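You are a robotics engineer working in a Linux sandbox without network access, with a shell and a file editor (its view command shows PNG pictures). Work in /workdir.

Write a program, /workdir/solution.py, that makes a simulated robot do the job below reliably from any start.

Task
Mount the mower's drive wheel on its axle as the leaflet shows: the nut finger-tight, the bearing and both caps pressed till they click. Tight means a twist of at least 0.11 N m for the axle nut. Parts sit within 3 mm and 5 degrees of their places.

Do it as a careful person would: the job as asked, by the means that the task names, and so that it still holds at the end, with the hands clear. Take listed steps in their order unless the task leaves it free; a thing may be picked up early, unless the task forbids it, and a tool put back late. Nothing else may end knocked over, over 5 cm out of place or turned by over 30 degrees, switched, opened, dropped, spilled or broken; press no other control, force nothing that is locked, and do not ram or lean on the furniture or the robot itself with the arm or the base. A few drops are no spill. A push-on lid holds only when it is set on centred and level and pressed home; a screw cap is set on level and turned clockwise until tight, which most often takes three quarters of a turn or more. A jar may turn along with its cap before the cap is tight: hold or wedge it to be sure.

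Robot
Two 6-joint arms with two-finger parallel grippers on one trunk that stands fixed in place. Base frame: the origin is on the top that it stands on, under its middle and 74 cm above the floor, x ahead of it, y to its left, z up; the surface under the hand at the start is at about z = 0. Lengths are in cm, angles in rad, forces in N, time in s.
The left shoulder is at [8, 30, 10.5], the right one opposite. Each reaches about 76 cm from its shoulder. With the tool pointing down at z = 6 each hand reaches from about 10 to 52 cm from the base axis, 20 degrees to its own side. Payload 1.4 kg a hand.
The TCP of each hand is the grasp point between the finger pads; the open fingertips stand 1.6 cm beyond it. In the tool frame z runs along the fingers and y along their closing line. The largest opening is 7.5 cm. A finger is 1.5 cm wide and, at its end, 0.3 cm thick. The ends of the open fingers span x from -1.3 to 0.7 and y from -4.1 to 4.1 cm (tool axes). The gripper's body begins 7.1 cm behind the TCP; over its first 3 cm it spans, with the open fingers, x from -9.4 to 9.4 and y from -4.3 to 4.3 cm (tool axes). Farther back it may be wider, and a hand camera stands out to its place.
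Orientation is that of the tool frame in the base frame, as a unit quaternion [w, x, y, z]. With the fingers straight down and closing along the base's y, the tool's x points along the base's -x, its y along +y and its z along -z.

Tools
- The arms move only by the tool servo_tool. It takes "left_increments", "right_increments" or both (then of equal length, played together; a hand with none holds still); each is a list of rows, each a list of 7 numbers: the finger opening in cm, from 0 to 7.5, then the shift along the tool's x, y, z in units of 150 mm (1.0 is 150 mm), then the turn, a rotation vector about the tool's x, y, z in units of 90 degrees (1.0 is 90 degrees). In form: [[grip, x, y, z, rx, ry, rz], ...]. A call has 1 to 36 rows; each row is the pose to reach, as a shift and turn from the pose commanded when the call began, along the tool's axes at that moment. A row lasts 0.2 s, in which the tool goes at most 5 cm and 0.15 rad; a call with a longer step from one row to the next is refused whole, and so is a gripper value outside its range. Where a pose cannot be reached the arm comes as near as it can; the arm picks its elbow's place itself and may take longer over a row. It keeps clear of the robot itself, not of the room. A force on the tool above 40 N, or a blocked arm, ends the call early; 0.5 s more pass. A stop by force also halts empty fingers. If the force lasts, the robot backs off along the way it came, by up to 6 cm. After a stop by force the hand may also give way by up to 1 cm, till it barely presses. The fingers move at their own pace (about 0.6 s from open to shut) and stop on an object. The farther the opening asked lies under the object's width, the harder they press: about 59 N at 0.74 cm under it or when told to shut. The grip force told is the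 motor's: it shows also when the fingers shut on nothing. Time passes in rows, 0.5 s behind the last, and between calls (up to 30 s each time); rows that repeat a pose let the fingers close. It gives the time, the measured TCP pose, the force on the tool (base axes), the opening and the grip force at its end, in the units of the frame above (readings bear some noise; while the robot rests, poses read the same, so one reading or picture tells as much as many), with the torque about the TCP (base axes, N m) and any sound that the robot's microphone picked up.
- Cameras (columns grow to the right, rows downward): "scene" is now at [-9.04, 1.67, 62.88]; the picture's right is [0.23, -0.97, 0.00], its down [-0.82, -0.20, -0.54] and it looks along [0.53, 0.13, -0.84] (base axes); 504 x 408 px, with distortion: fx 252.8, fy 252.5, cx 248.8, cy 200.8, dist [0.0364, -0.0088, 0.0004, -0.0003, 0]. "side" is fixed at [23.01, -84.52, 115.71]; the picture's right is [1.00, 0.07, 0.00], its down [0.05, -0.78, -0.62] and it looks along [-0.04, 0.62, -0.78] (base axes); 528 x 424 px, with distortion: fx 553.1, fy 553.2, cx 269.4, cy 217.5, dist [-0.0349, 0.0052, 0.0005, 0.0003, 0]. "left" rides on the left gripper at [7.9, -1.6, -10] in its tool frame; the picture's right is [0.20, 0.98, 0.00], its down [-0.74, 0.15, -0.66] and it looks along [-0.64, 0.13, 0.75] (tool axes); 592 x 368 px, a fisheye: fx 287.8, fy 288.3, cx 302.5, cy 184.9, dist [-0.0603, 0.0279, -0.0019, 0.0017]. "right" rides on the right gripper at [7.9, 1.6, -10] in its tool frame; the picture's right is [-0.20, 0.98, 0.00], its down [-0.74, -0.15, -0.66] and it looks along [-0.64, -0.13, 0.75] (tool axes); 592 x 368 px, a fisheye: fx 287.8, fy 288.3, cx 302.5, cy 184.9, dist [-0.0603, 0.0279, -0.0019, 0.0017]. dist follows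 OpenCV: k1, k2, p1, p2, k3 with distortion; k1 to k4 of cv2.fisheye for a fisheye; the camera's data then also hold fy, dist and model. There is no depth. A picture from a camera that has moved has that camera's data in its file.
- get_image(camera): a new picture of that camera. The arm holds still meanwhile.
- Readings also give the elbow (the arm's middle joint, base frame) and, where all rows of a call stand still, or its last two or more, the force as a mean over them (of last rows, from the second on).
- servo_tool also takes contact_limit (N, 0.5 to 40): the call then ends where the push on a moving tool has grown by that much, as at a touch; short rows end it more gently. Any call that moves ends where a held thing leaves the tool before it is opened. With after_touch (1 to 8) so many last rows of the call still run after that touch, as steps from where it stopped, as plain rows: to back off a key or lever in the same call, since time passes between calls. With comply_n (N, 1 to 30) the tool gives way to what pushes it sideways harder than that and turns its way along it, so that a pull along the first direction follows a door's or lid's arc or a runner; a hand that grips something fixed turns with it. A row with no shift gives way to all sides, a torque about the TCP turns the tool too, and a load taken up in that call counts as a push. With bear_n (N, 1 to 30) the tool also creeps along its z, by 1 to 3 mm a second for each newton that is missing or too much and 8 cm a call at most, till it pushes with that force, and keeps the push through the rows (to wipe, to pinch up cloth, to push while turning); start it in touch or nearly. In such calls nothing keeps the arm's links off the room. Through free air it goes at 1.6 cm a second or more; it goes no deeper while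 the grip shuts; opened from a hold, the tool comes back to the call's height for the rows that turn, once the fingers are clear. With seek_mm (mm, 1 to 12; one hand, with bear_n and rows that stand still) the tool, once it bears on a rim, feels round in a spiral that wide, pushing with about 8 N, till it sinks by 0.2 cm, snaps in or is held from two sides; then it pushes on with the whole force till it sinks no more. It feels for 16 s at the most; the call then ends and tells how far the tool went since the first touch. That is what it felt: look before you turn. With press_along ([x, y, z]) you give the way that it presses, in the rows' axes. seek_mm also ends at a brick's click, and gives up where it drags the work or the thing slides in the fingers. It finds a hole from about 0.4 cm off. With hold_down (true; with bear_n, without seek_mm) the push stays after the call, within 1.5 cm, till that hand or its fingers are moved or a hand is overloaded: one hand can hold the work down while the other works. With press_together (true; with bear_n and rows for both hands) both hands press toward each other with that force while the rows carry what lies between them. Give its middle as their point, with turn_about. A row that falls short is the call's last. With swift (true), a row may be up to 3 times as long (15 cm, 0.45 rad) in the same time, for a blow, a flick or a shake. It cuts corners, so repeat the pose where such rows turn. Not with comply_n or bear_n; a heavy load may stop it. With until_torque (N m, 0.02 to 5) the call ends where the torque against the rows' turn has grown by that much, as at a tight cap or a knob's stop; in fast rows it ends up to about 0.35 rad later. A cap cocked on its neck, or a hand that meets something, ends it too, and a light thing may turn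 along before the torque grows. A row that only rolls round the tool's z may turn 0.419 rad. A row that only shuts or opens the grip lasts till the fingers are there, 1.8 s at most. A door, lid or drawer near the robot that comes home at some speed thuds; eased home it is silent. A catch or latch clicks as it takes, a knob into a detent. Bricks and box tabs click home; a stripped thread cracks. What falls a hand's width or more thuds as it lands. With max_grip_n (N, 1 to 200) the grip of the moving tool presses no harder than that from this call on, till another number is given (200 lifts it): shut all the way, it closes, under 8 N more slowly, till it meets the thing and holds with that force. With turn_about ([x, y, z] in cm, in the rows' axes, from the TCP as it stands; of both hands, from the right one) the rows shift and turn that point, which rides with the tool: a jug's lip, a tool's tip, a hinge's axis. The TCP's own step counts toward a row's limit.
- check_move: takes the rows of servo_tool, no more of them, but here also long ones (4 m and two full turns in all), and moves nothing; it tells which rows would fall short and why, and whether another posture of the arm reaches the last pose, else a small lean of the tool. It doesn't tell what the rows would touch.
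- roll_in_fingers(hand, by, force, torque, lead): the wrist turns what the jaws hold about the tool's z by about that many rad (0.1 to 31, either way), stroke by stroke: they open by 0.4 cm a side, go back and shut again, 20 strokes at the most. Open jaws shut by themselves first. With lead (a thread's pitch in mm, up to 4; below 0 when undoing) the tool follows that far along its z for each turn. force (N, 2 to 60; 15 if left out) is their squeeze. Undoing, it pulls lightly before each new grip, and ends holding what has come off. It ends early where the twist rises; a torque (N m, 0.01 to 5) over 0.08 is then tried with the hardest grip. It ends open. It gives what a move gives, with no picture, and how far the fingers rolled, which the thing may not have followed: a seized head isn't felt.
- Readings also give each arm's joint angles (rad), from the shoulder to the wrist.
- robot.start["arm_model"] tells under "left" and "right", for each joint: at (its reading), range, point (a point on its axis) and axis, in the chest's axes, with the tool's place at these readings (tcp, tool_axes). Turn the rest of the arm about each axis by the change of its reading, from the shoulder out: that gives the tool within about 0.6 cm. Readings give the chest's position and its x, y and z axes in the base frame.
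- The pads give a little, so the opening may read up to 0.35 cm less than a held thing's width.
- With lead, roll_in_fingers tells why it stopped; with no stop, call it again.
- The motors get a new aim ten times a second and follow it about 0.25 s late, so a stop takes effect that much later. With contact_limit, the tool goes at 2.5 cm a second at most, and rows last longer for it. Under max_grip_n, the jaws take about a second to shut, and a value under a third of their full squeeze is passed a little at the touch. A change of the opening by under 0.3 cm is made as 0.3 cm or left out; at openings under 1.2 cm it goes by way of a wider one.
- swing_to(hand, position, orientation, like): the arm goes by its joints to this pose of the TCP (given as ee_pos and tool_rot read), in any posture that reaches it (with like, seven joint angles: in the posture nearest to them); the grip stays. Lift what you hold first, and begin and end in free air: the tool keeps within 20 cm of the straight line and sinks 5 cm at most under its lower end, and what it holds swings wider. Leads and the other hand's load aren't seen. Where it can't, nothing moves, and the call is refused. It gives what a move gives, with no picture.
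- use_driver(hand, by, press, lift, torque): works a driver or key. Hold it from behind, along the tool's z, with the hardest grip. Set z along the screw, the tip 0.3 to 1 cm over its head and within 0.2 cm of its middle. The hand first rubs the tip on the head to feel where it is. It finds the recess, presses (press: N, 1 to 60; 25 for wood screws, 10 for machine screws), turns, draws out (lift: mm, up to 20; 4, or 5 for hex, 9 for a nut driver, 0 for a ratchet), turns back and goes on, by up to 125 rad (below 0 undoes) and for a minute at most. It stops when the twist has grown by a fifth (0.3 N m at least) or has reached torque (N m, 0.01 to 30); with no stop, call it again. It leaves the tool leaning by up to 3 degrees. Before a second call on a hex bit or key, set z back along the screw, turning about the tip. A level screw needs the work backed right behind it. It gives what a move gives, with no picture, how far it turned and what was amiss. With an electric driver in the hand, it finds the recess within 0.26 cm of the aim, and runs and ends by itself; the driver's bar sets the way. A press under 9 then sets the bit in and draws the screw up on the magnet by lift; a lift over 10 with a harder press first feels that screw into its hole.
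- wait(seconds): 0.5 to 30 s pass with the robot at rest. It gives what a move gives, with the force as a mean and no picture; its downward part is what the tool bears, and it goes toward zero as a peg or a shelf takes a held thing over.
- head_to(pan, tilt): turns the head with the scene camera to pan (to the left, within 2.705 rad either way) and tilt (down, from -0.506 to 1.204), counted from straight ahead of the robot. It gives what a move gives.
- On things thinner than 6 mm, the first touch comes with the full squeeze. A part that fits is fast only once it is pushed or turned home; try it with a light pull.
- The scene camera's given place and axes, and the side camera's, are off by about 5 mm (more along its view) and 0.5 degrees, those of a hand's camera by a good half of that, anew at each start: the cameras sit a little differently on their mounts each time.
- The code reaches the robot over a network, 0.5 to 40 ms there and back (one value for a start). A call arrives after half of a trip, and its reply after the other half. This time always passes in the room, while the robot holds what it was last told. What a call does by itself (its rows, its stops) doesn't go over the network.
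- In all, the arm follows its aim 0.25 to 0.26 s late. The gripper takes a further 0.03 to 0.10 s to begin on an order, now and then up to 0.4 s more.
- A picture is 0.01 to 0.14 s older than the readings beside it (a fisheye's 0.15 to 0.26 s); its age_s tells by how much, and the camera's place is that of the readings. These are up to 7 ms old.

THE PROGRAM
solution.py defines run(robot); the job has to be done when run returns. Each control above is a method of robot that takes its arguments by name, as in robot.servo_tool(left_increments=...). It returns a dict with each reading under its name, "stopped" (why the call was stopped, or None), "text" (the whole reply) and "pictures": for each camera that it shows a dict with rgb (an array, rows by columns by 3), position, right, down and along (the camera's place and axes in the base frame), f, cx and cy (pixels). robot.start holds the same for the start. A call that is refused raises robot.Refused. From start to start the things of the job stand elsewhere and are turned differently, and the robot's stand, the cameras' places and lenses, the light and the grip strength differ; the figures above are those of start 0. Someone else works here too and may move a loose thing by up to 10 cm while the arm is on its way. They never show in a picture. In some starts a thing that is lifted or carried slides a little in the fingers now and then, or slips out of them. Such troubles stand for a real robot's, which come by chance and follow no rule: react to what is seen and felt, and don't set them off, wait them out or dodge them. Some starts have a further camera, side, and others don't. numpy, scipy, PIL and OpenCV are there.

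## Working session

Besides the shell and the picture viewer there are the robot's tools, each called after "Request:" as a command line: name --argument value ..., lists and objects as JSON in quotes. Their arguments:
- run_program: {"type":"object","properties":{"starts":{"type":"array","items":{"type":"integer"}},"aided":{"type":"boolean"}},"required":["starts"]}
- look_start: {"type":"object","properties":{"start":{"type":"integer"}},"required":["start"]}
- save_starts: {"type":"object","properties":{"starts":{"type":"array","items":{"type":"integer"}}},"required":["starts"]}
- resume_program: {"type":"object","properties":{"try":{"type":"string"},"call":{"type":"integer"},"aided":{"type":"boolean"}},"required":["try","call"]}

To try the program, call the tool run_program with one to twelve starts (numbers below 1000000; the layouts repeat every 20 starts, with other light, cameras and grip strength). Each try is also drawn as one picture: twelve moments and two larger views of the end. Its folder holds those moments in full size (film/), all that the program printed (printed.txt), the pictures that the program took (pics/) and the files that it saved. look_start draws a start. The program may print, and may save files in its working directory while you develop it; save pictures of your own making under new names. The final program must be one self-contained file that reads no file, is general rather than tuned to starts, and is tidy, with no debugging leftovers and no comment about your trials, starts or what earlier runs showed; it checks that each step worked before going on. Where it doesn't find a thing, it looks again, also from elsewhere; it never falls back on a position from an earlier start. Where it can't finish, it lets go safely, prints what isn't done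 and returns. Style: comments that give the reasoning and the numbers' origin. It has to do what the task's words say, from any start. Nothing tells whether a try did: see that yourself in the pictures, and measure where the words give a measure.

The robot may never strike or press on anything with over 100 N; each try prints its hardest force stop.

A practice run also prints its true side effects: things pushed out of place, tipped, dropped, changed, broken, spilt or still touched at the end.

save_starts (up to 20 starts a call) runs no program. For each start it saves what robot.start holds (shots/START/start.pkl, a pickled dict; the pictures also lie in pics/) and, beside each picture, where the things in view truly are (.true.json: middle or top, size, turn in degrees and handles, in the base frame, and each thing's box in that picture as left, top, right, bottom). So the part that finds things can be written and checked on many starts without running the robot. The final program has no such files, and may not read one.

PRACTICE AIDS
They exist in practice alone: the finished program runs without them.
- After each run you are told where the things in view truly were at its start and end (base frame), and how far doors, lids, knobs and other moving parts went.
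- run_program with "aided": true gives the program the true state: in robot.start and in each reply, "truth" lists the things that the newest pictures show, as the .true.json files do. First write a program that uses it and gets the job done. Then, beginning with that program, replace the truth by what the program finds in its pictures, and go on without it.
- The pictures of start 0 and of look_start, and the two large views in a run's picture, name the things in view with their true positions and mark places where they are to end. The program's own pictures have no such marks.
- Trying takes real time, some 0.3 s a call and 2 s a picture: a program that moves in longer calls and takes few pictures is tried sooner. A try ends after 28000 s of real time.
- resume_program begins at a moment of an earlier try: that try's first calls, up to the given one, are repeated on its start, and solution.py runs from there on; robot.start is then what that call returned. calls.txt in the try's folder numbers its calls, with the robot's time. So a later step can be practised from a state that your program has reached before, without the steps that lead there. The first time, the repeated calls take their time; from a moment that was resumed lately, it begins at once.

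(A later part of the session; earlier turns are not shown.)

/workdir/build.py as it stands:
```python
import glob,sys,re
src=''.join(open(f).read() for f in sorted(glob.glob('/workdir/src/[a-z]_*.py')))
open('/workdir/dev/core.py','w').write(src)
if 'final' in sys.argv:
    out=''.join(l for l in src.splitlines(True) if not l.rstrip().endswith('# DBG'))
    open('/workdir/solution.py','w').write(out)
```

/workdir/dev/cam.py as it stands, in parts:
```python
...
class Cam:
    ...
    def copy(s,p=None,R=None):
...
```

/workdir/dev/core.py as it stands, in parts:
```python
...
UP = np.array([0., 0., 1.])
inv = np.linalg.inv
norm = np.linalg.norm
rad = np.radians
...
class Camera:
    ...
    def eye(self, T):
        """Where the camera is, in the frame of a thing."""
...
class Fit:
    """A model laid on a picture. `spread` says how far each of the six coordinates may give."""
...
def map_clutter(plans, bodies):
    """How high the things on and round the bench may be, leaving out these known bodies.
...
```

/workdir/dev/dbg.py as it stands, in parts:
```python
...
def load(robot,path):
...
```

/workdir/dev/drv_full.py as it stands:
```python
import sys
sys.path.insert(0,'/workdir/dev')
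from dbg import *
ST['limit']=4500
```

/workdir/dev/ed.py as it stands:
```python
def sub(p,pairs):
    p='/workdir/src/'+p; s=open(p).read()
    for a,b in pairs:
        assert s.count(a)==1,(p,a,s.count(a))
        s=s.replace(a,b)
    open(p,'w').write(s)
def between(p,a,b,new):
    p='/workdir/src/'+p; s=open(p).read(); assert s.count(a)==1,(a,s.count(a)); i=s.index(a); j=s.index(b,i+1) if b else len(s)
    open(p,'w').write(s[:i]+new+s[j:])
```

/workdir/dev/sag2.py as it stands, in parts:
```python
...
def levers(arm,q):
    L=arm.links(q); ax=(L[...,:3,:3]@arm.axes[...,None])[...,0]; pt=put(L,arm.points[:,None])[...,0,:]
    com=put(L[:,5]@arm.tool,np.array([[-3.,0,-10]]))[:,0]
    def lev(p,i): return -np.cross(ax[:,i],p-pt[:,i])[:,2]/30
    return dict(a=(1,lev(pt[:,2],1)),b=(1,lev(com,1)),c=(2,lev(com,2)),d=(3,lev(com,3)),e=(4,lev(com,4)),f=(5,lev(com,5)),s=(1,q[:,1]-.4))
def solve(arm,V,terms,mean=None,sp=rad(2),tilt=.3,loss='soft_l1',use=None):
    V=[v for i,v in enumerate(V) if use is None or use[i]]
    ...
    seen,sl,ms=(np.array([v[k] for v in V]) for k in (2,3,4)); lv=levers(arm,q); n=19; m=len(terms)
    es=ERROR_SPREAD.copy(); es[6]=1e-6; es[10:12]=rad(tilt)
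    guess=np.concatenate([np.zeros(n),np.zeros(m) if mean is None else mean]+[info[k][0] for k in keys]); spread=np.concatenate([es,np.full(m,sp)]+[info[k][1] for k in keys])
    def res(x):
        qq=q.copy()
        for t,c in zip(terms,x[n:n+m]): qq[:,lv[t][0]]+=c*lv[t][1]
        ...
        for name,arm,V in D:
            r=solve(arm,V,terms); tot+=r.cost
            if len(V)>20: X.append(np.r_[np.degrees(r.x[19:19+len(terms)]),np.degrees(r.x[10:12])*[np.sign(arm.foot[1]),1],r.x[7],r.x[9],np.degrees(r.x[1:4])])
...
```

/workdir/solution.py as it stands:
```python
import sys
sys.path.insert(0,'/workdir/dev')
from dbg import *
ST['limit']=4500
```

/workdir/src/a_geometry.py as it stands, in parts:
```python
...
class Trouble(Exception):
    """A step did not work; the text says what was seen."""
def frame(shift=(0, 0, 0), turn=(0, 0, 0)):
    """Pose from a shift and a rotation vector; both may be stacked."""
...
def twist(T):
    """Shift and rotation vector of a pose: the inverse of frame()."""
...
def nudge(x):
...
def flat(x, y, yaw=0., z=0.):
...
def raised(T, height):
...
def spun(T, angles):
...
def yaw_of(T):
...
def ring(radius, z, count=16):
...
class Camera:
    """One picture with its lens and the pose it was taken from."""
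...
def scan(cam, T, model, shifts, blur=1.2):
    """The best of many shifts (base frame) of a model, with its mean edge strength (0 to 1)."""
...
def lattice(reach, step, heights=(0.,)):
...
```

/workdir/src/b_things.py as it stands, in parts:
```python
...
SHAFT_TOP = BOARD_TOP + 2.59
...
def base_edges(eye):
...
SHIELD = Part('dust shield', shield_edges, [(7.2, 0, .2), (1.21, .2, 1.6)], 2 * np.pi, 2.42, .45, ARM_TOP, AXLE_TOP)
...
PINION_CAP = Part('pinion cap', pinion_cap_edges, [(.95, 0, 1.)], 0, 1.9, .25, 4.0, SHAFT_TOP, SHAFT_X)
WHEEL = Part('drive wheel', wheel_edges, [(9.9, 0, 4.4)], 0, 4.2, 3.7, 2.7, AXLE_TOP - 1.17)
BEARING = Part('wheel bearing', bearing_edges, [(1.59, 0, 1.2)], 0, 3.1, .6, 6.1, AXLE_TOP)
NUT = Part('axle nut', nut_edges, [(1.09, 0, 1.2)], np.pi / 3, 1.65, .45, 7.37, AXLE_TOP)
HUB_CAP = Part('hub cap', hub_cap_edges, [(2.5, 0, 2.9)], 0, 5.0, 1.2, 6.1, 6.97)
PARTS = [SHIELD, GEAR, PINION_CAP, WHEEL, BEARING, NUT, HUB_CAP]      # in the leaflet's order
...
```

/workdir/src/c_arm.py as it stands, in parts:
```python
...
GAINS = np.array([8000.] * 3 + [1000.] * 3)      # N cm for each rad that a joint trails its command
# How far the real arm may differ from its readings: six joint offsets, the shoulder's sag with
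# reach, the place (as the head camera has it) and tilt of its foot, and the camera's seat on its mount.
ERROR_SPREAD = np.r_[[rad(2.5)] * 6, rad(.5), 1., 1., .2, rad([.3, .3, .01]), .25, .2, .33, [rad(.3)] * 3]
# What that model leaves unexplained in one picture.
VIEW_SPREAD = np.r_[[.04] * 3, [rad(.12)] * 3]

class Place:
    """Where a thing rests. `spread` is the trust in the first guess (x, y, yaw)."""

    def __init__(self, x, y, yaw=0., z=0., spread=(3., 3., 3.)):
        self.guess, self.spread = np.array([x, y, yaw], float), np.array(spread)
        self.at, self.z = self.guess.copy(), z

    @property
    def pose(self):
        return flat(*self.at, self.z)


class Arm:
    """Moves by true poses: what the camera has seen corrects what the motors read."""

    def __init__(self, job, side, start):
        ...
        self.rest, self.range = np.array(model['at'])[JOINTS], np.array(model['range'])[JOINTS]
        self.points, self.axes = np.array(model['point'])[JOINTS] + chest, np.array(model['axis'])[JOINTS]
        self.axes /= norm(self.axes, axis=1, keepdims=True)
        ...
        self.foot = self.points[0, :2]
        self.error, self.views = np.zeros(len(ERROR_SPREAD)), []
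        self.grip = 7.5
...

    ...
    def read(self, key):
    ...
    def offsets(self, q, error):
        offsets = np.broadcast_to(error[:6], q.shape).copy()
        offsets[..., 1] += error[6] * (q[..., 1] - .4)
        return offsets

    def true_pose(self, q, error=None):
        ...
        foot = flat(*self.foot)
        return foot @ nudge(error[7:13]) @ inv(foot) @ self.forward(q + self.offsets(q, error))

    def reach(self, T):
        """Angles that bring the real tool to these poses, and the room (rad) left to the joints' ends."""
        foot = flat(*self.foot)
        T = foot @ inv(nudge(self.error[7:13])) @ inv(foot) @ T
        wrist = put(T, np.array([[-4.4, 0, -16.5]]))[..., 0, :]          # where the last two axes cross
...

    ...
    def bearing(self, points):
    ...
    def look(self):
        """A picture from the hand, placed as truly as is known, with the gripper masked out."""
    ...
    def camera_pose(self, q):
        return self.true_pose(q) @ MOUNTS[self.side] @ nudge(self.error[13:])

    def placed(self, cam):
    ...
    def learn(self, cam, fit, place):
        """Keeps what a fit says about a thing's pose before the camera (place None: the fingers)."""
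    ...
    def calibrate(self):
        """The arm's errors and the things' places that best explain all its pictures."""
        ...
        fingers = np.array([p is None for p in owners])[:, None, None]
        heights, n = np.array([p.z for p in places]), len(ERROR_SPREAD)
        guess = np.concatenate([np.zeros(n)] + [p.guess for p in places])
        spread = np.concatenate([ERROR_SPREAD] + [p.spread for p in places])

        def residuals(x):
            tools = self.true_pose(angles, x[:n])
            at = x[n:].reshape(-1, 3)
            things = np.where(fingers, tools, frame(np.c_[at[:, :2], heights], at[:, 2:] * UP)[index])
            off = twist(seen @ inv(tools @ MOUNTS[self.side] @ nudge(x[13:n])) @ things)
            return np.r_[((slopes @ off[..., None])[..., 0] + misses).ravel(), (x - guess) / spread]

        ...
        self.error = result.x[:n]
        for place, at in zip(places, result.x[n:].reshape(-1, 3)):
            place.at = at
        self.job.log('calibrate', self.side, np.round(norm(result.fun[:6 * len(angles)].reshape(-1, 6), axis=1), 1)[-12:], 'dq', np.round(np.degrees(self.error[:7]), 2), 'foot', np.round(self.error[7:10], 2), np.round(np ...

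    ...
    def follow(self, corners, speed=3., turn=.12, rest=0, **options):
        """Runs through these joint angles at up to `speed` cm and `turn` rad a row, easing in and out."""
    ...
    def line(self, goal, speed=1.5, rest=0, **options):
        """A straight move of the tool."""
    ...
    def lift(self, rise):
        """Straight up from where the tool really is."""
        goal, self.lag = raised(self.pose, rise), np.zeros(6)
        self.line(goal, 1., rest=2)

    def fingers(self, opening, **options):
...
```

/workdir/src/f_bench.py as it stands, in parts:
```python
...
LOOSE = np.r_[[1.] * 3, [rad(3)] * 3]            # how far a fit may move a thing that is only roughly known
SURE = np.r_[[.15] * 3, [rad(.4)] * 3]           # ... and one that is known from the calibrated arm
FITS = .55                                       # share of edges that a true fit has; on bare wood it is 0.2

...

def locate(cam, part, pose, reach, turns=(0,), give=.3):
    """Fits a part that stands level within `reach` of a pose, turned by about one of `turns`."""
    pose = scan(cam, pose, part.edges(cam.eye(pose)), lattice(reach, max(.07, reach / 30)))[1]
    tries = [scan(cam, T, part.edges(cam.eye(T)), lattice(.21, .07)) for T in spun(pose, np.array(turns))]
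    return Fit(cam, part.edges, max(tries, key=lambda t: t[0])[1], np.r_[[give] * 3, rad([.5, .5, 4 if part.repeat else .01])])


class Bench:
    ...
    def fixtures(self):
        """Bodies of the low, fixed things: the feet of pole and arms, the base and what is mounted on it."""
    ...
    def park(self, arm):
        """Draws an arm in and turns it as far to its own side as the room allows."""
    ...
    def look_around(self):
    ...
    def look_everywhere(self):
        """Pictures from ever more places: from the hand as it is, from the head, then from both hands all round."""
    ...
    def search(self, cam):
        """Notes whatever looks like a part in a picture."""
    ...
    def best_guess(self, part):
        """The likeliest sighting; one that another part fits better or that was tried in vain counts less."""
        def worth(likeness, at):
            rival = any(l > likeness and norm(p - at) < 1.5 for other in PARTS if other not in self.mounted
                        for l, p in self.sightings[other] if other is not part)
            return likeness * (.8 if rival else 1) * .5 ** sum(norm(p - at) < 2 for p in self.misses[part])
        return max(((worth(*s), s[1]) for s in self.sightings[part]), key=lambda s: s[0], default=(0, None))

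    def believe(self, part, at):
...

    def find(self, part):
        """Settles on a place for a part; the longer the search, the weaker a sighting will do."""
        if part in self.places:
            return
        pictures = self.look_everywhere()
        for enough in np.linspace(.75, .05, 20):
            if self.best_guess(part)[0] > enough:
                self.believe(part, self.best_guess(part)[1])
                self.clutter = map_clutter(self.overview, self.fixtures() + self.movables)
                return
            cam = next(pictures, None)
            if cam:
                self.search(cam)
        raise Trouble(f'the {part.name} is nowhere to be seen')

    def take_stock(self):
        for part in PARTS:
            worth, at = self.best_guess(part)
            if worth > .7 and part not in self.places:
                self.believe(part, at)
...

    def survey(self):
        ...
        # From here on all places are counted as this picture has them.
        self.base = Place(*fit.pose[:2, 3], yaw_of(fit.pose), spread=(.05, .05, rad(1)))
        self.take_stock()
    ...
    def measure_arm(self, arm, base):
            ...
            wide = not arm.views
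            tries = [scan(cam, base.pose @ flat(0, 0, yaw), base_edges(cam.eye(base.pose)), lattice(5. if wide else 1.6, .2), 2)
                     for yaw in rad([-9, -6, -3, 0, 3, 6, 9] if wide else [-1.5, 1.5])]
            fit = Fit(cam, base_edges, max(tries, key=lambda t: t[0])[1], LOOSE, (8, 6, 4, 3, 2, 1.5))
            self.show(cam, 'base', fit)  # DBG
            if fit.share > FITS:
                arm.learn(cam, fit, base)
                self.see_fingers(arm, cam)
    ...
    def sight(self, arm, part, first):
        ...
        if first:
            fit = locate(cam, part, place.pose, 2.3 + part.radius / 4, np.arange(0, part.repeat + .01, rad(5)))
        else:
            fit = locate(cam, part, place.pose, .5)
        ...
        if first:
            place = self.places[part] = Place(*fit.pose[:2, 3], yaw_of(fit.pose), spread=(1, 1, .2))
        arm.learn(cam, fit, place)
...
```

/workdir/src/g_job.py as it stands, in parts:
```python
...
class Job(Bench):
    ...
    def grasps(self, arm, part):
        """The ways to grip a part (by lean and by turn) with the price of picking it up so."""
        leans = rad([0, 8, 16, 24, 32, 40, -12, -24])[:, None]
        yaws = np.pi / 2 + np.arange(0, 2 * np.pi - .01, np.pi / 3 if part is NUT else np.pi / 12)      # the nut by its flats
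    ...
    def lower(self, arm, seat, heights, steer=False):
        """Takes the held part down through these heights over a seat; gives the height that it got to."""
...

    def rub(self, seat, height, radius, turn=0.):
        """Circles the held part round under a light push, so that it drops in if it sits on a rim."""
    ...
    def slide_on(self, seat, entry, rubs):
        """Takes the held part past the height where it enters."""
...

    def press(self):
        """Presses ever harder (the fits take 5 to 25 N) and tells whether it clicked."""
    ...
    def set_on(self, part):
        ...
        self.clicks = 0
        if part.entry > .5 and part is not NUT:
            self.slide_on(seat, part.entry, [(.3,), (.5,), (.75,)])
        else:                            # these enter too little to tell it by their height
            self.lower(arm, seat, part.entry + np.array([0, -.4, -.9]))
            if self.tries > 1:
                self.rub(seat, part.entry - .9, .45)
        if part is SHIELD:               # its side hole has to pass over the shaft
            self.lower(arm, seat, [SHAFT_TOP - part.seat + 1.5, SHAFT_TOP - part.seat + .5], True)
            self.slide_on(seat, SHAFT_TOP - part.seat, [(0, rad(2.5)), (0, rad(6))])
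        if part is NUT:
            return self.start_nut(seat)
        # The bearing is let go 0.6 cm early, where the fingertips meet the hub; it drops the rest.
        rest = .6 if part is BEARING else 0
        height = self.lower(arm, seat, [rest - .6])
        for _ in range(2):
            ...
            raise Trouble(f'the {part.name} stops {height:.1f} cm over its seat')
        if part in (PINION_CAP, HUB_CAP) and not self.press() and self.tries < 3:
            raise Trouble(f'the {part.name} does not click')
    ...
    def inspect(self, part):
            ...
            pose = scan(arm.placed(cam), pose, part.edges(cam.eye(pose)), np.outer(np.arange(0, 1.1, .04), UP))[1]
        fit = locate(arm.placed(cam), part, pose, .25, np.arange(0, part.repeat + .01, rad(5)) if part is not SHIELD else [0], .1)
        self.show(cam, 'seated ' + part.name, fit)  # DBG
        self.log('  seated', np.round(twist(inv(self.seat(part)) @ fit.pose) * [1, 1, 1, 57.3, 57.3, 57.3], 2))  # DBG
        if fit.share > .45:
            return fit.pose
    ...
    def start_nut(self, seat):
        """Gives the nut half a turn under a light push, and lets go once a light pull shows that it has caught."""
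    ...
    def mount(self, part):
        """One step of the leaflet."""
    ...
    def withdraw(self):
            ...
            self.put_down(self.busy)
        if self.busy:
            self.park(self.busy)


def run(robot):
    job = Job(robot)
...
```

```bash
cd /workdir; for r in 032_start4 032_start12 032_start2 032_start6; do echo == $r; grep -e believe -e TROUBLE -e "check" -e SHORT runs/$r/log.txt | cut -c1-150 | tail -14; done; grep -B3 TROUBLE runs/032_start4/log.txt | cut -c1-200
```

```text
== 032_start4
[6 6s] believe wheel bearing [27.1 -2.5] 0.98
[6 6s] believe axle nut [ 30.  -16.3] 0.97
[6 6s] believe hub cap [ 37.7 -24.3] 0.99
[45 88s] believe dust shield [44.2 -1. ] 0.99
[45 88s] believe pinion gear [20.6 13.7] 1.0
[45 88s] believe pinion cap [ 21.3 -12.4] 0.99
[45 88s] believe wheel bearing [26.1 -0.9] 0.98
[45 88s] believe axle nut [ 30.  -16.3] 0.98
[45 88s] believe hub cap [ 37.7 -24.3] 0.99
[50 102s] believe drive wheel [57.2 10.8] 0.64
[54 110s] TROUBLE dust shield the dust shield is not where it was seen
[60 116s] believe dust shield [35.3 -6.4] 0.82
[165 257s] TROUBLE drive wheel the drive wheel is not where it was seen
[168 261s] believe drive wheel [32.9 61.9] 1.0
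== 032_start12
[18 28s] believe hub cap [ 57.6 -54. ] 0.85
[43 79s] believe dust shield [ 32.9 -41.9] 1.0
[43 79s] believe pinion cap [ 19.9 -28.3] 0.99
[43 79s] believe drive wheel [22.5  5.7] 0.94
[43 79s] believe wheel bearing [ 25.2 -24.9] 0.93
[43 79s] believe axle nut [ 15.7 -60.4] 0.99
[43 79s] believe hub cap [ 57.6 -54. ] 0.85
[48 92s] believe pinion gear [ 25.2 -24.6] 0.66
[68 115s]    check right hand would fall short: row 3, 4, 5, 6, 7 (row 3: the arm would meet the robot's body; short by 0.3 cm and 0.017 rad; another 
[114 188s] TROUBLE pinion gear the pinion gear is not where it was seen
[129 209s] believe pinion gear [ 36.3 -27.8] 0.54
[219 336s] TROUBLE drive wheel the drive wheel does not slide on
[295 434s] TROUBLE axle nut the right arm was stopped: stopped in row 7 (right hand): the held thing left the tool; the commanded pose is now the meas
[303 444s] believe axle nut [ 21.2 -56.8] 0.98
== 032_start2
[45 90s] believe pinion gear [18.1 29.1] 0.99
[45 90s] believe pinion cap [28.6 12.1] 0.97
[45 90s] believe drive wheel [19.7 64.1] 0.98
[45 90s] believe wheel bearing [23.2 23.7] 0.98
[45 90s] believe axle nut [ 23.6 -11.6] 0.98
[45 90s] believe hub cap [19.6  2.3] 0.97
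[100 172s]    check left hand would fall short: row 6, 7 (row 6: the arm would meet the robot's body; short by 0.7 cm and 0.07 rad; no clear posture r
[101 172s]    check left hand would fall short: row 7 (row 7: the arm would meet the robot's body; short by 5.3 cm and 0.0 rad; no clear posture reach
[102 172s]    check left hand would fall short: row 6, 7 (row 6: the arm would meet the robot's body; short by 0.7 cm and 0.07 rad; no clear posture r
[103 172s]    check left hand would fall short: row 7 (row 7: the arm would meet the robot's body; short by 5.3 cm and 0.0 rad; no clear posture reach
[107 177s]    check left hand would fall short: row 3, 4, 5, 6, 7 (row 3: the arm would meet the robot's body; short by 0.2 cm and 0.105 rad; another 
[236 341s] TROUBLE axle nut the axle nut is not where it was seen
[239 345s] believe axle nut [23.6 -8.3] 0.97
[243 347s]    check left hand would fall short: row 6, 7 (row 6: joint 6 at its end (1 is at the shoulder); short by 1.2 cm and 2.304 rad; another pos
== 032_start6
[6 6s] believe wheel bearing [ 29.1 -31.1] 0.98
[6 6s] believe axle nut [21.1 -2. ] 1.0
[18 30s] believe drive wheel [32.  37.7] 0.83
[18 30s] believe hub cap [ 50.8 -29.8] 0.91
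[45 87s] believe dust shield [ 42.2 -10.3] 0.99
[45 87s] believe pinion gear [49.2 11.9] 1.0
[45 87s] believe pinion cap [50.4 18.9] 1.0
[45 87s] believe drive wheel [32.  37.7] 0.89
[45 87s] believe wheel bearing [ 29.1 -31.1] 0.98
[45 87s] believe axle nut [21.1 -2. ] 1.0
[45 87s] believe hub cap [ 50.8 -29.8] 0.91
[46 87s]    check right hand would fall short: row 6, 7 (row 6: joint 6 at its end (1 is at the shoulder); short by 6.2 cm and 2.653 rad; another post
[399 781s] TROUBLE hub cap the hub cap is not where it was seen
[405 786s] believe hub cap [ 42.1 -23.8] 0.96
[51 102s] choose dust shield 13 left True lean 8
[51 102s]   travel left 44 [[32.4, 26.4, 13.5], [38.7, 3.6, 8.0], [44.2, -0.8, 6.2]]
[54 110s]   fit 26 pic 24 dust shield: share 0.32 seen 0.90 [ 40.61  -1.62  -0.06  -0.06   0.49 148.42]
[54 110s] TROUBLE dust shield the dust shield is not where it was seen
--
[163 253s] choose drive wheel 27 left False lean 24
[163 253s]   travel left 36 [[32.4, 26.5, 13.5], [45.4, 15.3, 12.0], [56.7, 11.1, 9.1]]
[165 257s]   fit 57 pic 48 drive wheel: share 0.27 seen 0.94 [58.56 15.68 -0.09 -0.09 -0.11 -0.  ]
[165 257s] TROUBLE drive wheel the drive wheel is not where it was seen
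```

```bash
cd /workdir/dev; python3 - <<'E'
s=open('sag2.py').read()
s=s.replace("s=(1,q[:,1]-.4))","s=(1,q[:,1]-.4),u=(1,np.sin(q[:,1])),v=(2,np.sin(q[:,1]+q[:,2]-.24)),w=(3,np.sin(q[:,1:4].sum(1))),x=(1,np.sin(q[:,1]+q[:,2]-.24)),y=(2,np.sin(q[:,1:4].sum(1))))")
s=s.replace("r=solve(arm,V,terms); tot","r=solve(arm,V,terms,tilt=3); tot")
s=s.replace("es[10:12]=rad(tilt)","es[10:12]=rad(tilt); es[7:9]=2")
open('sag2.py','w').write(s)
E
python3 sag2.py s bcd uw uvw uvwx uvwxy; grep -h "seated [a-z]" ../runs/02[78]*/log.txt ../runs/032*/log.txt | grep fit | awk '{n=$0; sub(/.*seated /,"",n); split(n,a,":"); split(a[2],b," "); s[a[1]]=s[a[1]]" "b[2]} END{for(k in s) print k, s[k]}'
```

```text
s cost 977 
 mean [ 0.24  0.09 -0.91  0.63 -0.33  0.67 -0.64  0.31] 
 std  [0.2  0.23 0.22 1.42 0.15 0.39 0.35 2.36]
bcd cost 851 
 mean [ 0.44  0.02  1.44  0.08 -0.9   0.62 -0.06  0.07  0.08 -0.35] 
 std  [0.18 0.48 0.52 0.23 0.23 1.42 0.09 0.52 0.61 2.21]
uw cost 854 
 mean [ 0.44  0.78  0.08 -0.91  0.65 -0.03  0.37  0.23 -0.46] 
 std  [0.15 0.21 0.23 0.23 1.42 0.08 0.43 0.5  2.21]
uvw cost 848 
 mean [ 0.44  0.53  0.86  0.08 -0.91  0.66 -0.02  0.35 -0.24 -0.49] 
 std  [0.15 0.79 0.31 0.22 0.23 1.43 0.09 0.43 0.6  2.19]
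uvwx cost 846 
 mean [ 0.43  0.31  0.86  0.47  0.08 -0.92  0.66 -0.02 -0.11 -0.04 -0.48] 
 std  [0.15 0.64 0.31 0.54 0.22 0.23 1.43 0.09 0.56 0.43 2.19]
uvwxy cost 837 
 mean [ 0.43  0.35  0.71  0.61  0.15  0.08 -0.92  0.65 -0.03 -0.22 -0.12 -0.47] 
 std  [0.17 0.68 0.36 0.63 0.19 0.22 0.23 1.43 0.1  0.6  0.49 2.19]
hub cap  0.88 0.89 0.89 0.84 0.88 0.81 0.88 0.88
wheel bearing  0.75 0.71 0.85 0.83 0.83 0.87 0.85 0.85 0.75
dust shield  0.78 0.34 0.83 0.79 0.78 0.82 0.81 0.87 0.85 0.81 0.79 0.79
drive wheel  0.86 0.86 0.84 0.86 0.86 0.85 0.90 0.88 0.90 0.84
pinion gear  0.88 0.86 0.84 0.89 0.88 0.88 0.89 0.90 0.85 0.85 0.86
axle nut  0.98 0.90 0.96 0.29 0.35 0.29 0.38 0.92 1.00 0.98 0.90 0.92
pinion cap  1.00 0.95 0.97 1.00 1.00 0.87 1.00 0.97 0.97 1.00 1.00
```

```bash
cd /workdir; head -24 runs/032_start2/log.txt | cut -c1-220 | tail -12;  sed -n 25,45p runs/032_start2/log.txt | cut -c1-220; python3 dev/mont.py runs/032_start2/fits/00[2-5]_*.png -o /tmp/m.png -c 2
```

```text
[9 17s]   travel right 62 [[39.8, -29.6, 12.0], [25.3, -24.8, 16.0], [25.3, -24.8, 16.0]]
[11 20s]   travel right 39 [[25.3, -24.8, 16.0], [11.2, -49.3, 15.5], [11.2, -49.3, 15.0]]
[13 26s]    call head_to {'pan': 0, 'tilt': 0.95} stopped: None {}
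[15 28s]    call head_to {'pan': 0.8, 'tilt': 0.95} stopped: None {}
[17 31s]    call head_to {'pan': -0.8, 'tilt': 0.95} stopped: None {}
[18 31s]   fit 1 pic 6 board: share 0.94 seen 1.00 [32.34 36.98  0.    0.02 -0.03  0.43]
[18 31s]   travel right 83 [[11.2, -49.3, 15.0], [13.7, -10.5, 15.5], [19.9, 5.4, 15.0]]
[21 42s]   fit 2 pic 9 base: share 0.44 seen 0.91 [31.96 42.72 -0.06  4.1  -0.61  3.49]
[21 42s]   travel right 10 [[18.1, 0.7, 20.0]]
[23 45s]   fit 3 pic 10 base: share 0.33 seen 0.98 [27.41 34.82  0.74 -0.67  1.56 -4.45]
[23 45s]   travel right 13 [[18.1, 0.7, 20.0], [15.3, 7.2, 14.0], [15.3, 7.2, 14.0]]
[25 49s]   fit 4 pic 11 base: share 0.53 seen 0.73 [30.71 40.02  0.63 -3.19 -0.69 -7.36]
[25 49s]   travel right 7 [[15.3, 7.2, 14.0], [19.9, 5.4, 13.5], [19.9, 5.4, 13.5]]
[27 52s]   fit 5 pic 12 base: share 0.68 seen 0.13 [30.5  41.98  0.09 -1.36 -0.23 -0.41]
[27 52s]   fit 6 pic 12 fingers: share 0.99 seen 1.00 [ 19.84   5.22  13.8  -51.84 169.17   4.75]
[27 52s] calibrate right [0.1 0.3] dq [-1.55  0.4   0.3   0.47  1.52 -0.2   0.  ] foot [ 0.37 -0.09  0.  ] [-0.01 -0.  ] mount [0.07 0.01 0.09] [-0.05  0.09  0.06] last [32.342 36.98   0.004]
[27 52s]   travel right 13 [[16.2, -4.0, 12.0]]
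[29 56s]   fit 7 pic 13 base: share 0.40 seen 0.07 [30.78 35.3  -0.05  0.77  6.44 -4.56]
[29 56s]   travel right 13 [[16.2, -4.0, 12.0], [19.9, 5.4, 13.5], [19.9, 5.4, 13.5]]
[31 60s]   fit 8 pic 14 base: share 0.75 seen 0.08 [31.65 39.49 -0.01 -0.64  1.9   0.55]
[31 60s]   fit 9 pic 14 fingers: share 0.98 seen 1.00 [  19.85    5.27   13.69 -137.69  109.52    2.02]
[31 60s] calibrate right [3.9 1.3 2.7 1.5] dq [-5.86 -8.65  8.5   3.08 -0.45 -4.83  0.  ] foot [ 0.32  1.7  -0.06] [0.19 0.18] mount [0.08 0.   0.07] [0.02 0.   0.02] last [32.342 36.976  0.026]
[31 60s]   travel right 84 [[20.2, 0.9, 15.6], [11.2, -49.3, 19.0], [11.2, -49.3, 15.0]]
[33 68s]   travel left 30 [[11.2, 49.3, 15.0], [32.3, 37.0, 15.0], [32.3, 37.0, 15.0]]
[35 71s]   fit 10 pic 15 base: share 0.94 seen 0.89 [31.47 33.91  0.26 -4.83  2.92  4.68]
[35 71s]   fit 11 pic 15 fingers: share 0.99 seen 1.00 [  32.41   36.84   15.02   23.46 -178.43    0.56]
[35 71s] calibrate left [1.4 2.5] dq [ 0.81 -0.65  0.11 -3.37  3.79 -3.06  0.01] foot [-0.62  0.5  -0.05] [ 0.03 -0.01] mount [ 0.08 -0.12 -0.04] [-0.02  0.03  0.08] last [32.345 36.978  0.015]
[35 71s]   travel left 10 [[32.8, 38.7, 15.0], [27.5, 35.7, 20.0], [27.5, 35.7, 20.0]]
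[37 75s]   fit 12 pic 16 base: share 0.92 seen 0.85 [32.48 36.88 -0.06 -0.39 -0.09  0.68]
[37 75s]   fit 13 pic 16 fingers: share 0.86 seen 1.00 [ 27.62  35.82  20.09 -20.51 153.88   4.65]
[37 75s] calibrate left [1.4 0.2 1.4 0.4] dq [ 0.18 -0.03 -1.09 -2.92  3.8  -3.89 -0.32] foot [-0.79  0.01 -0.23] [-0.18 -0.05] mount [ 0.09 -0.2  -0.07] [-0.19  0.07  0.29] last [32.345 36.98   0.01 ]
[37 75s]   travel left 13 [[31.1, 41.8, 14.0]]
[39 78s]   fit 14 pic 17 base: share 0.95 seen 0.99 [32.37 37.08  0.06  0.12 -0.25  0.9 ]
```

View /tmp/m.png

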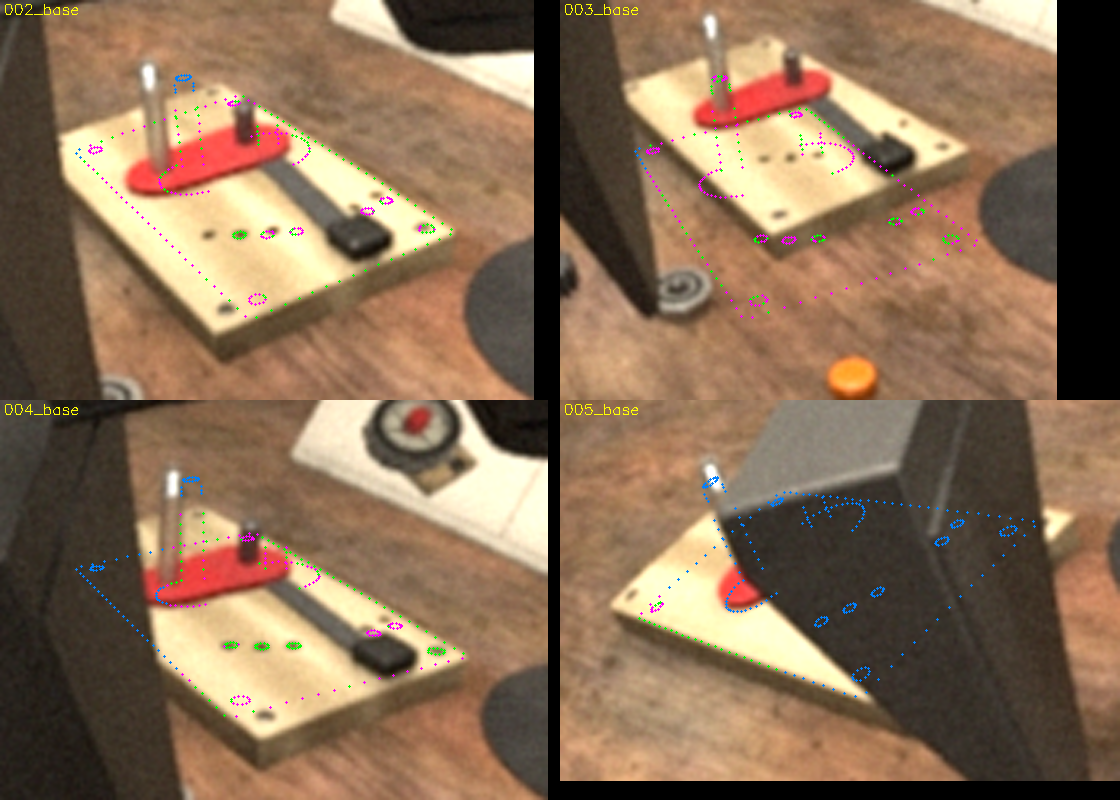

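```bash
cd /workdir; cat > /tmp/e2.py <<'E'
import sys; sys.path.insert(0,'/workdir/dev')
from ed import *
between('c_arm.py',"# How far the real arm may differ","# What that model leaves",'''# How the real arm differs from its readings, as its camera measures it: six joint offsets, the sag of
# shoulder and wrist, the place (as the head camera has it) and tilt of its foot, the camera's seat on its mount.
ERROR_MEAN = np.r_[[0.] * 6, rad([.44, .78]), [0.] * 3, rad([0, -.9, 0]), [0.] * 6]
ERROR_SPREAD = np.r_[[rad(2.5)] * 6, rad([.2, .25]), 1.5, 1., .15, rad([.3, .3, .01]), .25, .2, .33, [rad(.3)] * 3]
SAG, FOOT, MOUNT = slice(6, 8), slice(8, 14), slice(14, 20)
''')
between('c_arm.py',"class Place:","class Arm:",'''class Place:
    """Where a thing rests: x, y, yaw, and a z that takes up the arm's error there. `spread` is the trust in the first guess."""

    def __init__(self, x, y, yaw=0., z=0., spread=(1., 1., .2, .15)):
        self.guess, self.spread = np.array([x, y, yaw, z], float), np.array(spread)
        self.at = self.guess.copy()

    @property
    def pose(self):
        return flat(*self.at)


''')
sub('c_arm.py',[
("self.error, self.views = np.zeros(len(ERROR_SPREAD)), []","self.error, self.views = ERROR_MEAN.copy(), []"),
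("""        self.points, self.axes =""","""        self.range[2, 0] = .35                       # the elbow is straight at 0.24, where the arm cannot be steered
        self.points, self.axes ="""),
("""        offsets[..., 1] += error[6] * (q[..., 1] - .4)
""","""        offsets[..., [1, 3]] += error[SAG] * np.sin(np.cumsum(q[..., 1:4], -1)[..., ::2])      # by each link's slant
"""),
("foot @ nudge(error[7:13])","foot @ nudge(error[FOOT])"),
("inv(nudge(self.error[7:13]))","inv(nudge(self.error[FOOT]))"),
("nudge(self.error[13:])","nudge(self.error[MOUNT])"),
("""        heights, n = np.array([p.z for p in places]), len(ERROR_SPREAD)
        guess = np.concatenate([np.zeros(n)] +""","""        n = len(ERROR_MEAN)
        guess = np.concatenate([ERROR_MEAN] +"""),
("""            at = x[n:].reshape(-1, 3)
            things = np.where(fingers, tools, frame(np.c_[at[:, :2], heights], at[:, 2:] * UP)[index])
""","""            at = x[n:].reshape(-1, 4)
            things = np.where(fingers, tools, frame(at[:, [0, 1, 3]], at[:, [2]] * UP)[index])
"""),
("nudge(x[13:n])","nudge(x[MOUNT])"),
("result.x[n:].reshape(-1, 3)","result.x[n:].reshape(-1, 4)"),
("np.degrees(self.error[:7]), 2), 'foot', np.round(self.error[7:10], 2), np.round(np.degrees(self.error[10:12]), 2), 'mount', np.round(self.error[13:16], 2), np.round(np.degrees(self.error[16:]), 2)","np.degrees(self.error[:8]), 2), 'foot', np.round(self.error[8:11], 2), np.round(np.degrees(self.error[11:13]), 2), 'mount', np.round(self.error[14:17], 2)"),
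("""        \"\"\"Straight up from where the tool really is.\"\"\"
        goal, self.lag = raised(self.pose, rise), np.zeros(6)
        self.line(goal, 1., rest=2)
""","""        \"\"\"Up from where the tool really is; at the end of its reach the arm is drawn in as well.\"\"\"
        pose, self.lag = self.pose, np.zeros(6)
        inward = -flat(0, 0, self.bearing(pose[:3, 3]))[:3, 0]
        goals = frame(rise * (UP + np.outer([0, .3, .6, 1, 2], inward))) @ pose
        self.line(goals[(self.reach(goals)[1] > -.02).argmax()], 1., rest=2)
"""),
])
sub('b_things.py',[("0, 4.2, 3.7, 2.7,","0, 4.2, 3.55, 2.7,")])
sub('f_bench.py',[
("""def locate(cam, part, pose, reach, turns=(0,), give=.3):
    \"\"\"Fits a part that stands level within `reach` of a pose, turned by about one of `turns`.\"\"\"
    pose = scan(cam, pose, part.edges(cam.eye(pose)), lattice(reach, max(.07, reach / 30)))[1]
""","""def locate(cam, part, pose, reach, turns=(0,), heights=(0,), give=.3):
    \"\"\"Fits a part that stands level within `reach` of a pose, turned and raised by about one of these amounts.\"\"\"
    pose = scan(cam, pose, part.edges(cam.eye(pose)), lattice(reach, max(.07, reach / 30), heights))[1]
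"""),
("""        if self.busy:
            yield self.busy.look()
        yield from self.look_around()
""","""        if self.busy:
            yield self.busy.look()
            self.park(self.busy)
        yield from self.look_around()
"""),
("""            rival = any(l > likeness and norm(p - at) < 1.5 for other in PARTS if other not in self.mounted
                        for l, p in self.sightings[other] if other is not part)
            return likeness * (.8 if rival else 1) * .5 ** sum(norm(p - at) < 2 for p in self.misses[part])
""","""            rivals = {other for other in PARTS if other is not part and other not in self.mounted
                      for l, p in self.sightings[other] if l > likeness and norm(p - at) < 1.5}
            taken = any(norm(self.places[other].at[:2] - at) < 2 for other in rivals if other in self.places)
            return likeness * (.5 if taken else .8 if rivals else 1) * .5 ** sum(norm(p - at) < 2 for p in self.misses[part])
"""),
("""spread=(.05, .05, rad(1)))""","""spread=(.05, .05, rad(1), .01))"""),
("""            tries = [scan(cam, base.pose @ flat(0, 0, yaw), base_edges(cam.eye(base.pose)), lattice(5. if wide else 1.6, .2), 2)
                     for yaw in rad([-9, -6, -3, 0, 3, 6, 9] if wide else [-1.5, 1.5])]
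""","""            # An error of place shifts the base along the bench, one of angle (up to 9 degrees at first) across the view.
            view = axle - cam.pose[:3, 3]
            across = lattice(.16 if wide else .05, .007) @ np.linalg.svd(view[None])[2][::-1] * norm(view)
            shifts = np.r_[lattice(5. if wide else 1.6, .2), across]
            tries = [scan(cam, base.pose @ flat(0, 0, yaw), base_edges(cam.eye(base.pose)), shifts, 2)
                     for yaw in rad([-9, -6, -3, 0, 3, 6, 9] if wide else [-1.5, 1.5])]
"""),
("""            if fit.share > FITS:
                arm.learn(cam, fit, base)""","""            if fit.share > .68 and fit.seen > .4:
                arm.learn(cam, fit, base)"""),
("""            fit = locate(cam, part, place.pose, 2.3 + part.radius / 4, np.arange(0, part.repeat + .01, rad(5)))
""","""            heights = np.arange(-.8, 1.3, .4) if part.radius > 5 else [0]      # a wide part shows an error of height, too
            fit = locate(cam, part, place.pose, 2.3 + part.radius / 4, np.arange(0, part.repeat + .01, rad(5)), heights)
"""),
("Place(*fit.pose[:2, 3], yaw_of(fit.pose), spread=(1, 1, .2))","Place(*fit.pose[:2, 3], yaw_of(fit.pose))"),
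])
between('f_bench.py',"    def find(self","    def take_stock",'''    def find(self, part):
        """Settles on a place for a part. A weak sighting will do only after a look from everywhere."""
        if part in self.places:
            return
        pictures = self.look_everywhere()
        while self.best_guess(part)[0] < CONVINCING and (cam := next(pictures, None)):
            self.search(cam)
        worth, at = self.best_guess(part)
        if worth < .05:
            raise Trouble(f'the {part.name} is nowhere to be seen')
        self.believe(part, at)
        self.clutter = map_clutter(self.overview, self.fixtures() + self.movables)

''')
sub('f_bench.py',[("if worth > .7 and part","if worth > CONVINCING and part"),
("FITS = .55 ","CONVINCING = .72                                 # likeness in colour that the leaflet's pictures of the parts do not reach\nFITS = .55 ")])
between('g_job.py',"    def rub(self","    def press(self",'''    def slide_on(self, seat, entry):
        """Takes the held part past the height where it enters; gives the seat as it then proved to be.

        The wrist is too soft to drag a part that sits on the rim, so it is lifted and tried a little aside."""
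        arm = self.main
        for i, aside in enumerate(seat @ frame(np.r_[[0 * UP], ring(.33, 0, 6)[[0, 3, 1, 4, 2, 5]]])):
            if i:
                self.lower(arm, aside, entry + np.array([.8, .55, .3]), True)
            if self.lower(arm, aside, [entry - .1, max(entry - 1.1, -.5)]) < entry - .5:
                return aside
        raise Trouble(f'the {arm.load.name} does not slide on')

    def wiggle(self, seat, aim, enough):
        """Lowers the held part; while it stays over `enough`, it is turned to and fro for hole or teeth to match."""
        arm = self.main
        height = self.lower(arm, seat, [aim])
        for turn in rad([3, 8]):
            if height > enough:
                arm.follow(arm.reach(spun(raised(seat, aim), turn * np.array([1, 0, -1, 0])) @ inv(arm.hold))[0], .2, .02, rest=1)
                height = self.height(arm, seat)
                self.log(f'  wiggle {turn:.2f} at', np.round(twist(inv(seat) @ arm.pose @ arm.hold) * [1, 1, 1, 57.3, 57.3, 57.3], 2), 'F', arm.read('force'))  # DBG
        if height > enough:
            raise Trouble(f'the {arm.load.name} stops {height:.1f} cm over its seat')

''')
between('g_job.py',"        if part.entry > .5 and part is not NUT:","        if part in (PINION_CAP, HUB_CAP) and not self.press()",'''        if part.entry > .5 and part is not NUT:
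            seat = self.slide_on(seat, part.entry)
        else:                            # these enter too little to tell it by their height
            self.lower(arm, seat, part.entry + np.array([0, -.4, -.9]))
        if part is NUT:
            return self.start_nut(seat)
        if part is SHIELD:               # its side hole has to pass over the shaft
            shaft = SHAFT_TOP - part.seat
            self.lower(arm, seat, shaft + np.array([1.5, .5, .2]), True)
            self.wiggle(seat, shaft - 1.1, shaft - .5)
        # The bearing is let go 0.6 cm early, where the fingertips meet the hub; it drops the rest.
        rest = .6 if part is BEARING else 0
        self.wiggle(seat, rest - .6, rest + .5)
''')
sub('g_job.py',[("rad([0, 8, 16, 24, 32, 40, -12, -24])","rad([0, 8, 16, 24, 32, 40, 48, -12, -24])"),
("if part is not SHIELD else [0], .1)","if part is not SHIELD else [0], give=.1)"),
("if fit.share > .45:","if fit.share > FITS:")])
E
python3 /tmp/e2.py; python3 build.py; grep -n "\.z\b" src/*.py; cat > dev/t_far.py <<'E'
import sys; sys.path.insert(0,'/workdir/dev')
from dbg import *
def getcam(run,n):
    d=pickle.load(open(f'{run}/cams/{n:03d}.pkl','rb')); c=Camera.__new__(Camera); c.__dict__.update(d); c.rgb=c.rgb.astype(np.float32); c.hidden=np.zeros(c.rgb.shape[:2],np.uint8); return c
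class J:
    def log(s,*a): print(*a)
run='/workdir/runs/032_start2'; st=pickle.load(open('/workdir/shots/2/start.pkl','rb')); j=J(); j.reply=st
arm=Arm(j,'right',st); base=Place(32.34,36.98,rad(.43),spread=(.05,.05,rad(1),.01)); axle=base.pose[:3,3]
for n in range(9,15):
    cam=arm.placed(getcam(run,n)); wide=not arm.views; t=time.time()
    view = axle - cam.pose[:3, 3]
    across = lattice(.16 if wide else .05, .007) @ np.linalg.svd(view[None])[2][::-1] * norm(view)
    shifts = np.r_[lattice(5. if wide else 1.6, .2), across]
    tries = [scan(cam, base.pose @ flat(0, 0, yaw), base_edges(cam.eye(base.pose)), shifts, 2) for yaw in rad([-9, -6, -3, 0, 3, 6, 9] if wide else [-1.5, 1.5])]
    fit = Fit(cam, base_edges, max(tries, key=lambda t: t[0])[1], LOOSE, (8, 6, 4, 3, 2, 1.5))
    print(n,round(fit.share,2),round(fit.seen,2),(twist(fit.pose)*[1,1,1,57.3,57.3,57.3]).round(2),round(time.time()-t,1))
    if fit.share>.68 and fit.seen>.4: arm.learn(cam,fit,base); arm.calibrate()
E
python3 dev/t_far.py
```

```text
9 0.95 0.78 [28.73 38.6   2.77  3.36 -1.52  3.25] 2.0
calibrate right [11.3] dq [-2.    1.35  0.78  0.41  0.9   0.75  0.44  0.78] foot [ 0.7   0.05 -0.  ] [-0.02 -0.89] mount [-0.01  0.    0.02] last [32.339 36.98   0.007  0.   ]
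10 0.87 0.95 [32.67 36.64  0.69  0.57 -1.8  -0.02] 0.1
calibrate right [0.7 0.8] dq [-0.68 -0.06  1.78  2.01 -0.01  2.54  0.32  0.82] foot [2.43 1.19 0.01] [-0.07 -1.  ] mount [-0.03 -0.01  0.03] last [32.338 36.977 -0.001 -0.   ]
11 0.94 0.69 [32.35 37.03 -0.19  0.02  0.07  0.01] 0.1
calibrate right [0.7 0.9 0.7] dq [-0.33 -0.23  1.79  2.26  0.22  2.94  0.33  0.81] foot [2.49 1.24 0.01] [-0.03 -0.99] mount [-0.09 -0.    0.11] last [32.338 36.977 -0.002 -0.   ]
12 1.0 0.12 [32.34 36.78  0.1   0.21  0.21 -0.36] 0.1
13 0.5 0.01 [33.24 35.78 -1.75 -0.37  0.02  1.08] 0.1
14 1.0 0.08 [32.23 37.05  0.24  1.61  0.44  0.89] 0.1
```

```bash
cd /workdir; python3 build.py final; python3 -c "import ast;ast.parse(open('solution.py').read())"; grep -n -e "job\.log" -e "self\.log" -e "\.show(" -e "\.note(" -e "\.record(" -e "\.save(" solution.py; wc solution.py
```

```text
 1608 10363 80919 solution.py
```

Request:
run_program --starts '[107,108]'

```text
start 107: the program ran to its end; ended at 875 s after 446 calls; force stops 0; side effects: none; picture: runs/033_start107/film.png
truly, at the start (base frame, cm): dust shield middle [41.7, -9.4, 0.8], turned -178.0 degrees; pinion gear middle [27.8, -18.7, 0.7], turned 88.0 degrees; drive wheel middle [29.7, 48.0, 2.2], turned 3.0 degrees; pinion cap middle [37.9, 9.9, 0.5], turned 178.0 degrees; wheel bearing middle [20.7, 17.8, 0.6], turned -111.0 degrees; axle nut middle [25.7, -11.7, 0.6], turned 103.0 degrees; hub cap middle [28.2, 2.7, 1.5], turned 162.0 degrees; carburetor middle [40.7, -39.5, 2.6], turned -102.0 degrees; insulator block middle [30.7, -39.3, 0.7], turned -82.0 degrees; carburetor gasket middle [37.0, -50.0, 1.5], turned -90.0 degrees; spacer plate middle [43.5, -50.0, 1.6], turned -90.0 degrees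; gasket stand middle [37.0, -50.0, 0.7], turned -90.0 degrees; port gasket middle [30.5, -50.0, 1.5], turned -90.0 degrees; wheel leaflet middle [62.8, 16.0, 13.3], turned -85.0 degrees; hank of rope middle [69.0, -23.0, 4.4], turned -84.0 degrees
truly, at the end (base frame, cm): dust shield middle [31.5, 26.1, 3.1], turned -90.0 degrees; pinion gear middle [36.5, 26.0, 3.3], turned -176.0 degrees; drive wheel middle [31.5, 26.0, 4.9], turned -46.0 degrees; pinion cap middle [36.5, 26.0, 4.5], turned -134.0 degrees; wheel bearing middle [31.5, 26.0, 6.7], turned 20.0 degrees; axle nut middle [31.5, 26.0, 8.0], turned 9.0 degrees; hub cap middle [31.5, 26.0, 7.6], turned -157.0 degrees; port gasket middle [30.5, -50.0, 1.5], turned -90.0 degrees; insulator block middle [30.7, -39.3, 0.7], turned -82.0 degrees; carburetor gasket middle [37.0, -50.0, 1.5], turned -90.0 degrees; gasket stand middle [37.0, -50.0, 0.7], turned -90.0 degrees; carburetor middle [40.7, -39.5, 2.6], turned -102.0 degrees; spacer plate middle [43.5, -50.0, 1.6], turned -90.0 degrees
The drive wheel is mounted.

start 108: the program ran to its end; ended at 1075 s after 569 calls; force stops 0; side effects: none; picture: runs/033_start108/film.png
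truly, at the start (base frame, cm): dust shield middle [33.5, -13.2, 0.8], turned 166.0 degrees; pinion gear middle [54.6, -5.5, 0.7], turned 16.0 degrees; drive wheel middle [34.6, 37.3, 2.2], turned 56.0 degrees; pinion cap middle [25.1, -33.0, 0.5], turned 144.0 degrees; wheel bearing middle [33.7, -1.4, 0.6], turned 179.0 degrees; axle nut middle [45.6, 2.5, 0.6], turned -28.0 degrees; hub cap middle [47.2, -37.8, 1.5], turned -122.0 degrees; carburetor middle [40.7, -49.5, 2.6], turned -102.0 degrees; wheel leaflet middle [63.5, 21.0, 13.3], turned -93.0 degrees; insulator block middle [30.7, -49.3, 0.7], turned -82.0 degrees; hank of rope middle [69.0, -33.0, 4.4], turned -84.0 degrees; carburetor gasket middle [37.0, -60.0, 1.5], turned -90.0 degrees; spacer plate middle [43.5, -60.0, 1.6], turned -90.0 degrees; gasket stand middle [37.0, -60.0, 0.7], turned -90.0 degrees; port gasket middle [30.5, -60.0, 1.5], turned -90.0 degrees; paint can middle [66.0, 64.0, 7.9], turned -70.0 degrees
truly, at the end (base frame, cm): dust shield middle [31.4, 16.1, 3.1], turned -90.0 degrees; drive wheel middle [31.5, 16.0, 4.9], turned 17.0 degrees; pinion cap middle [36.5, 16.0, 4.5], turned -66.0 degrees; wheel bearing middle [31.5, 16.0, 6.7], turned -131.0 degrees; axle nut middle [31.5, 16.0, 8.0], turned 81.0 degrees; hub cap middle [31.5, 16.0, 7.6], turned -1.0 degrees; insulator block middle [30.7, -49.3, 0.7], turned -82.0 degrees; port gasket middle [30.5, -60.0, 1.5], turned -90.0 degrees; carburetor gasket middle [37.0, -60.0, 1.5], turned -90.0 degrees; gasket stand middle [37.0, -60.0, 0.7], turned -90.0 degrees; carburetor middle [40.7, -49.5, 2.6], turned -102.0 degrees; spacer plate middle [43.5, -60.0, 1.6], turned -90.0 degrees
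Trouble: the right arm was stopped: stopped in row 7 (right hand): the held thing left the tool; the commanded pose is now the measured one
Trouble: the axle nut is not between the fingers
The drive wheel is mounted.
```

```bash
cd /workdir; cp solution.py dev/fallback1.py; cp dev/drv_full.py solution.py
```

```text
(no output)
```

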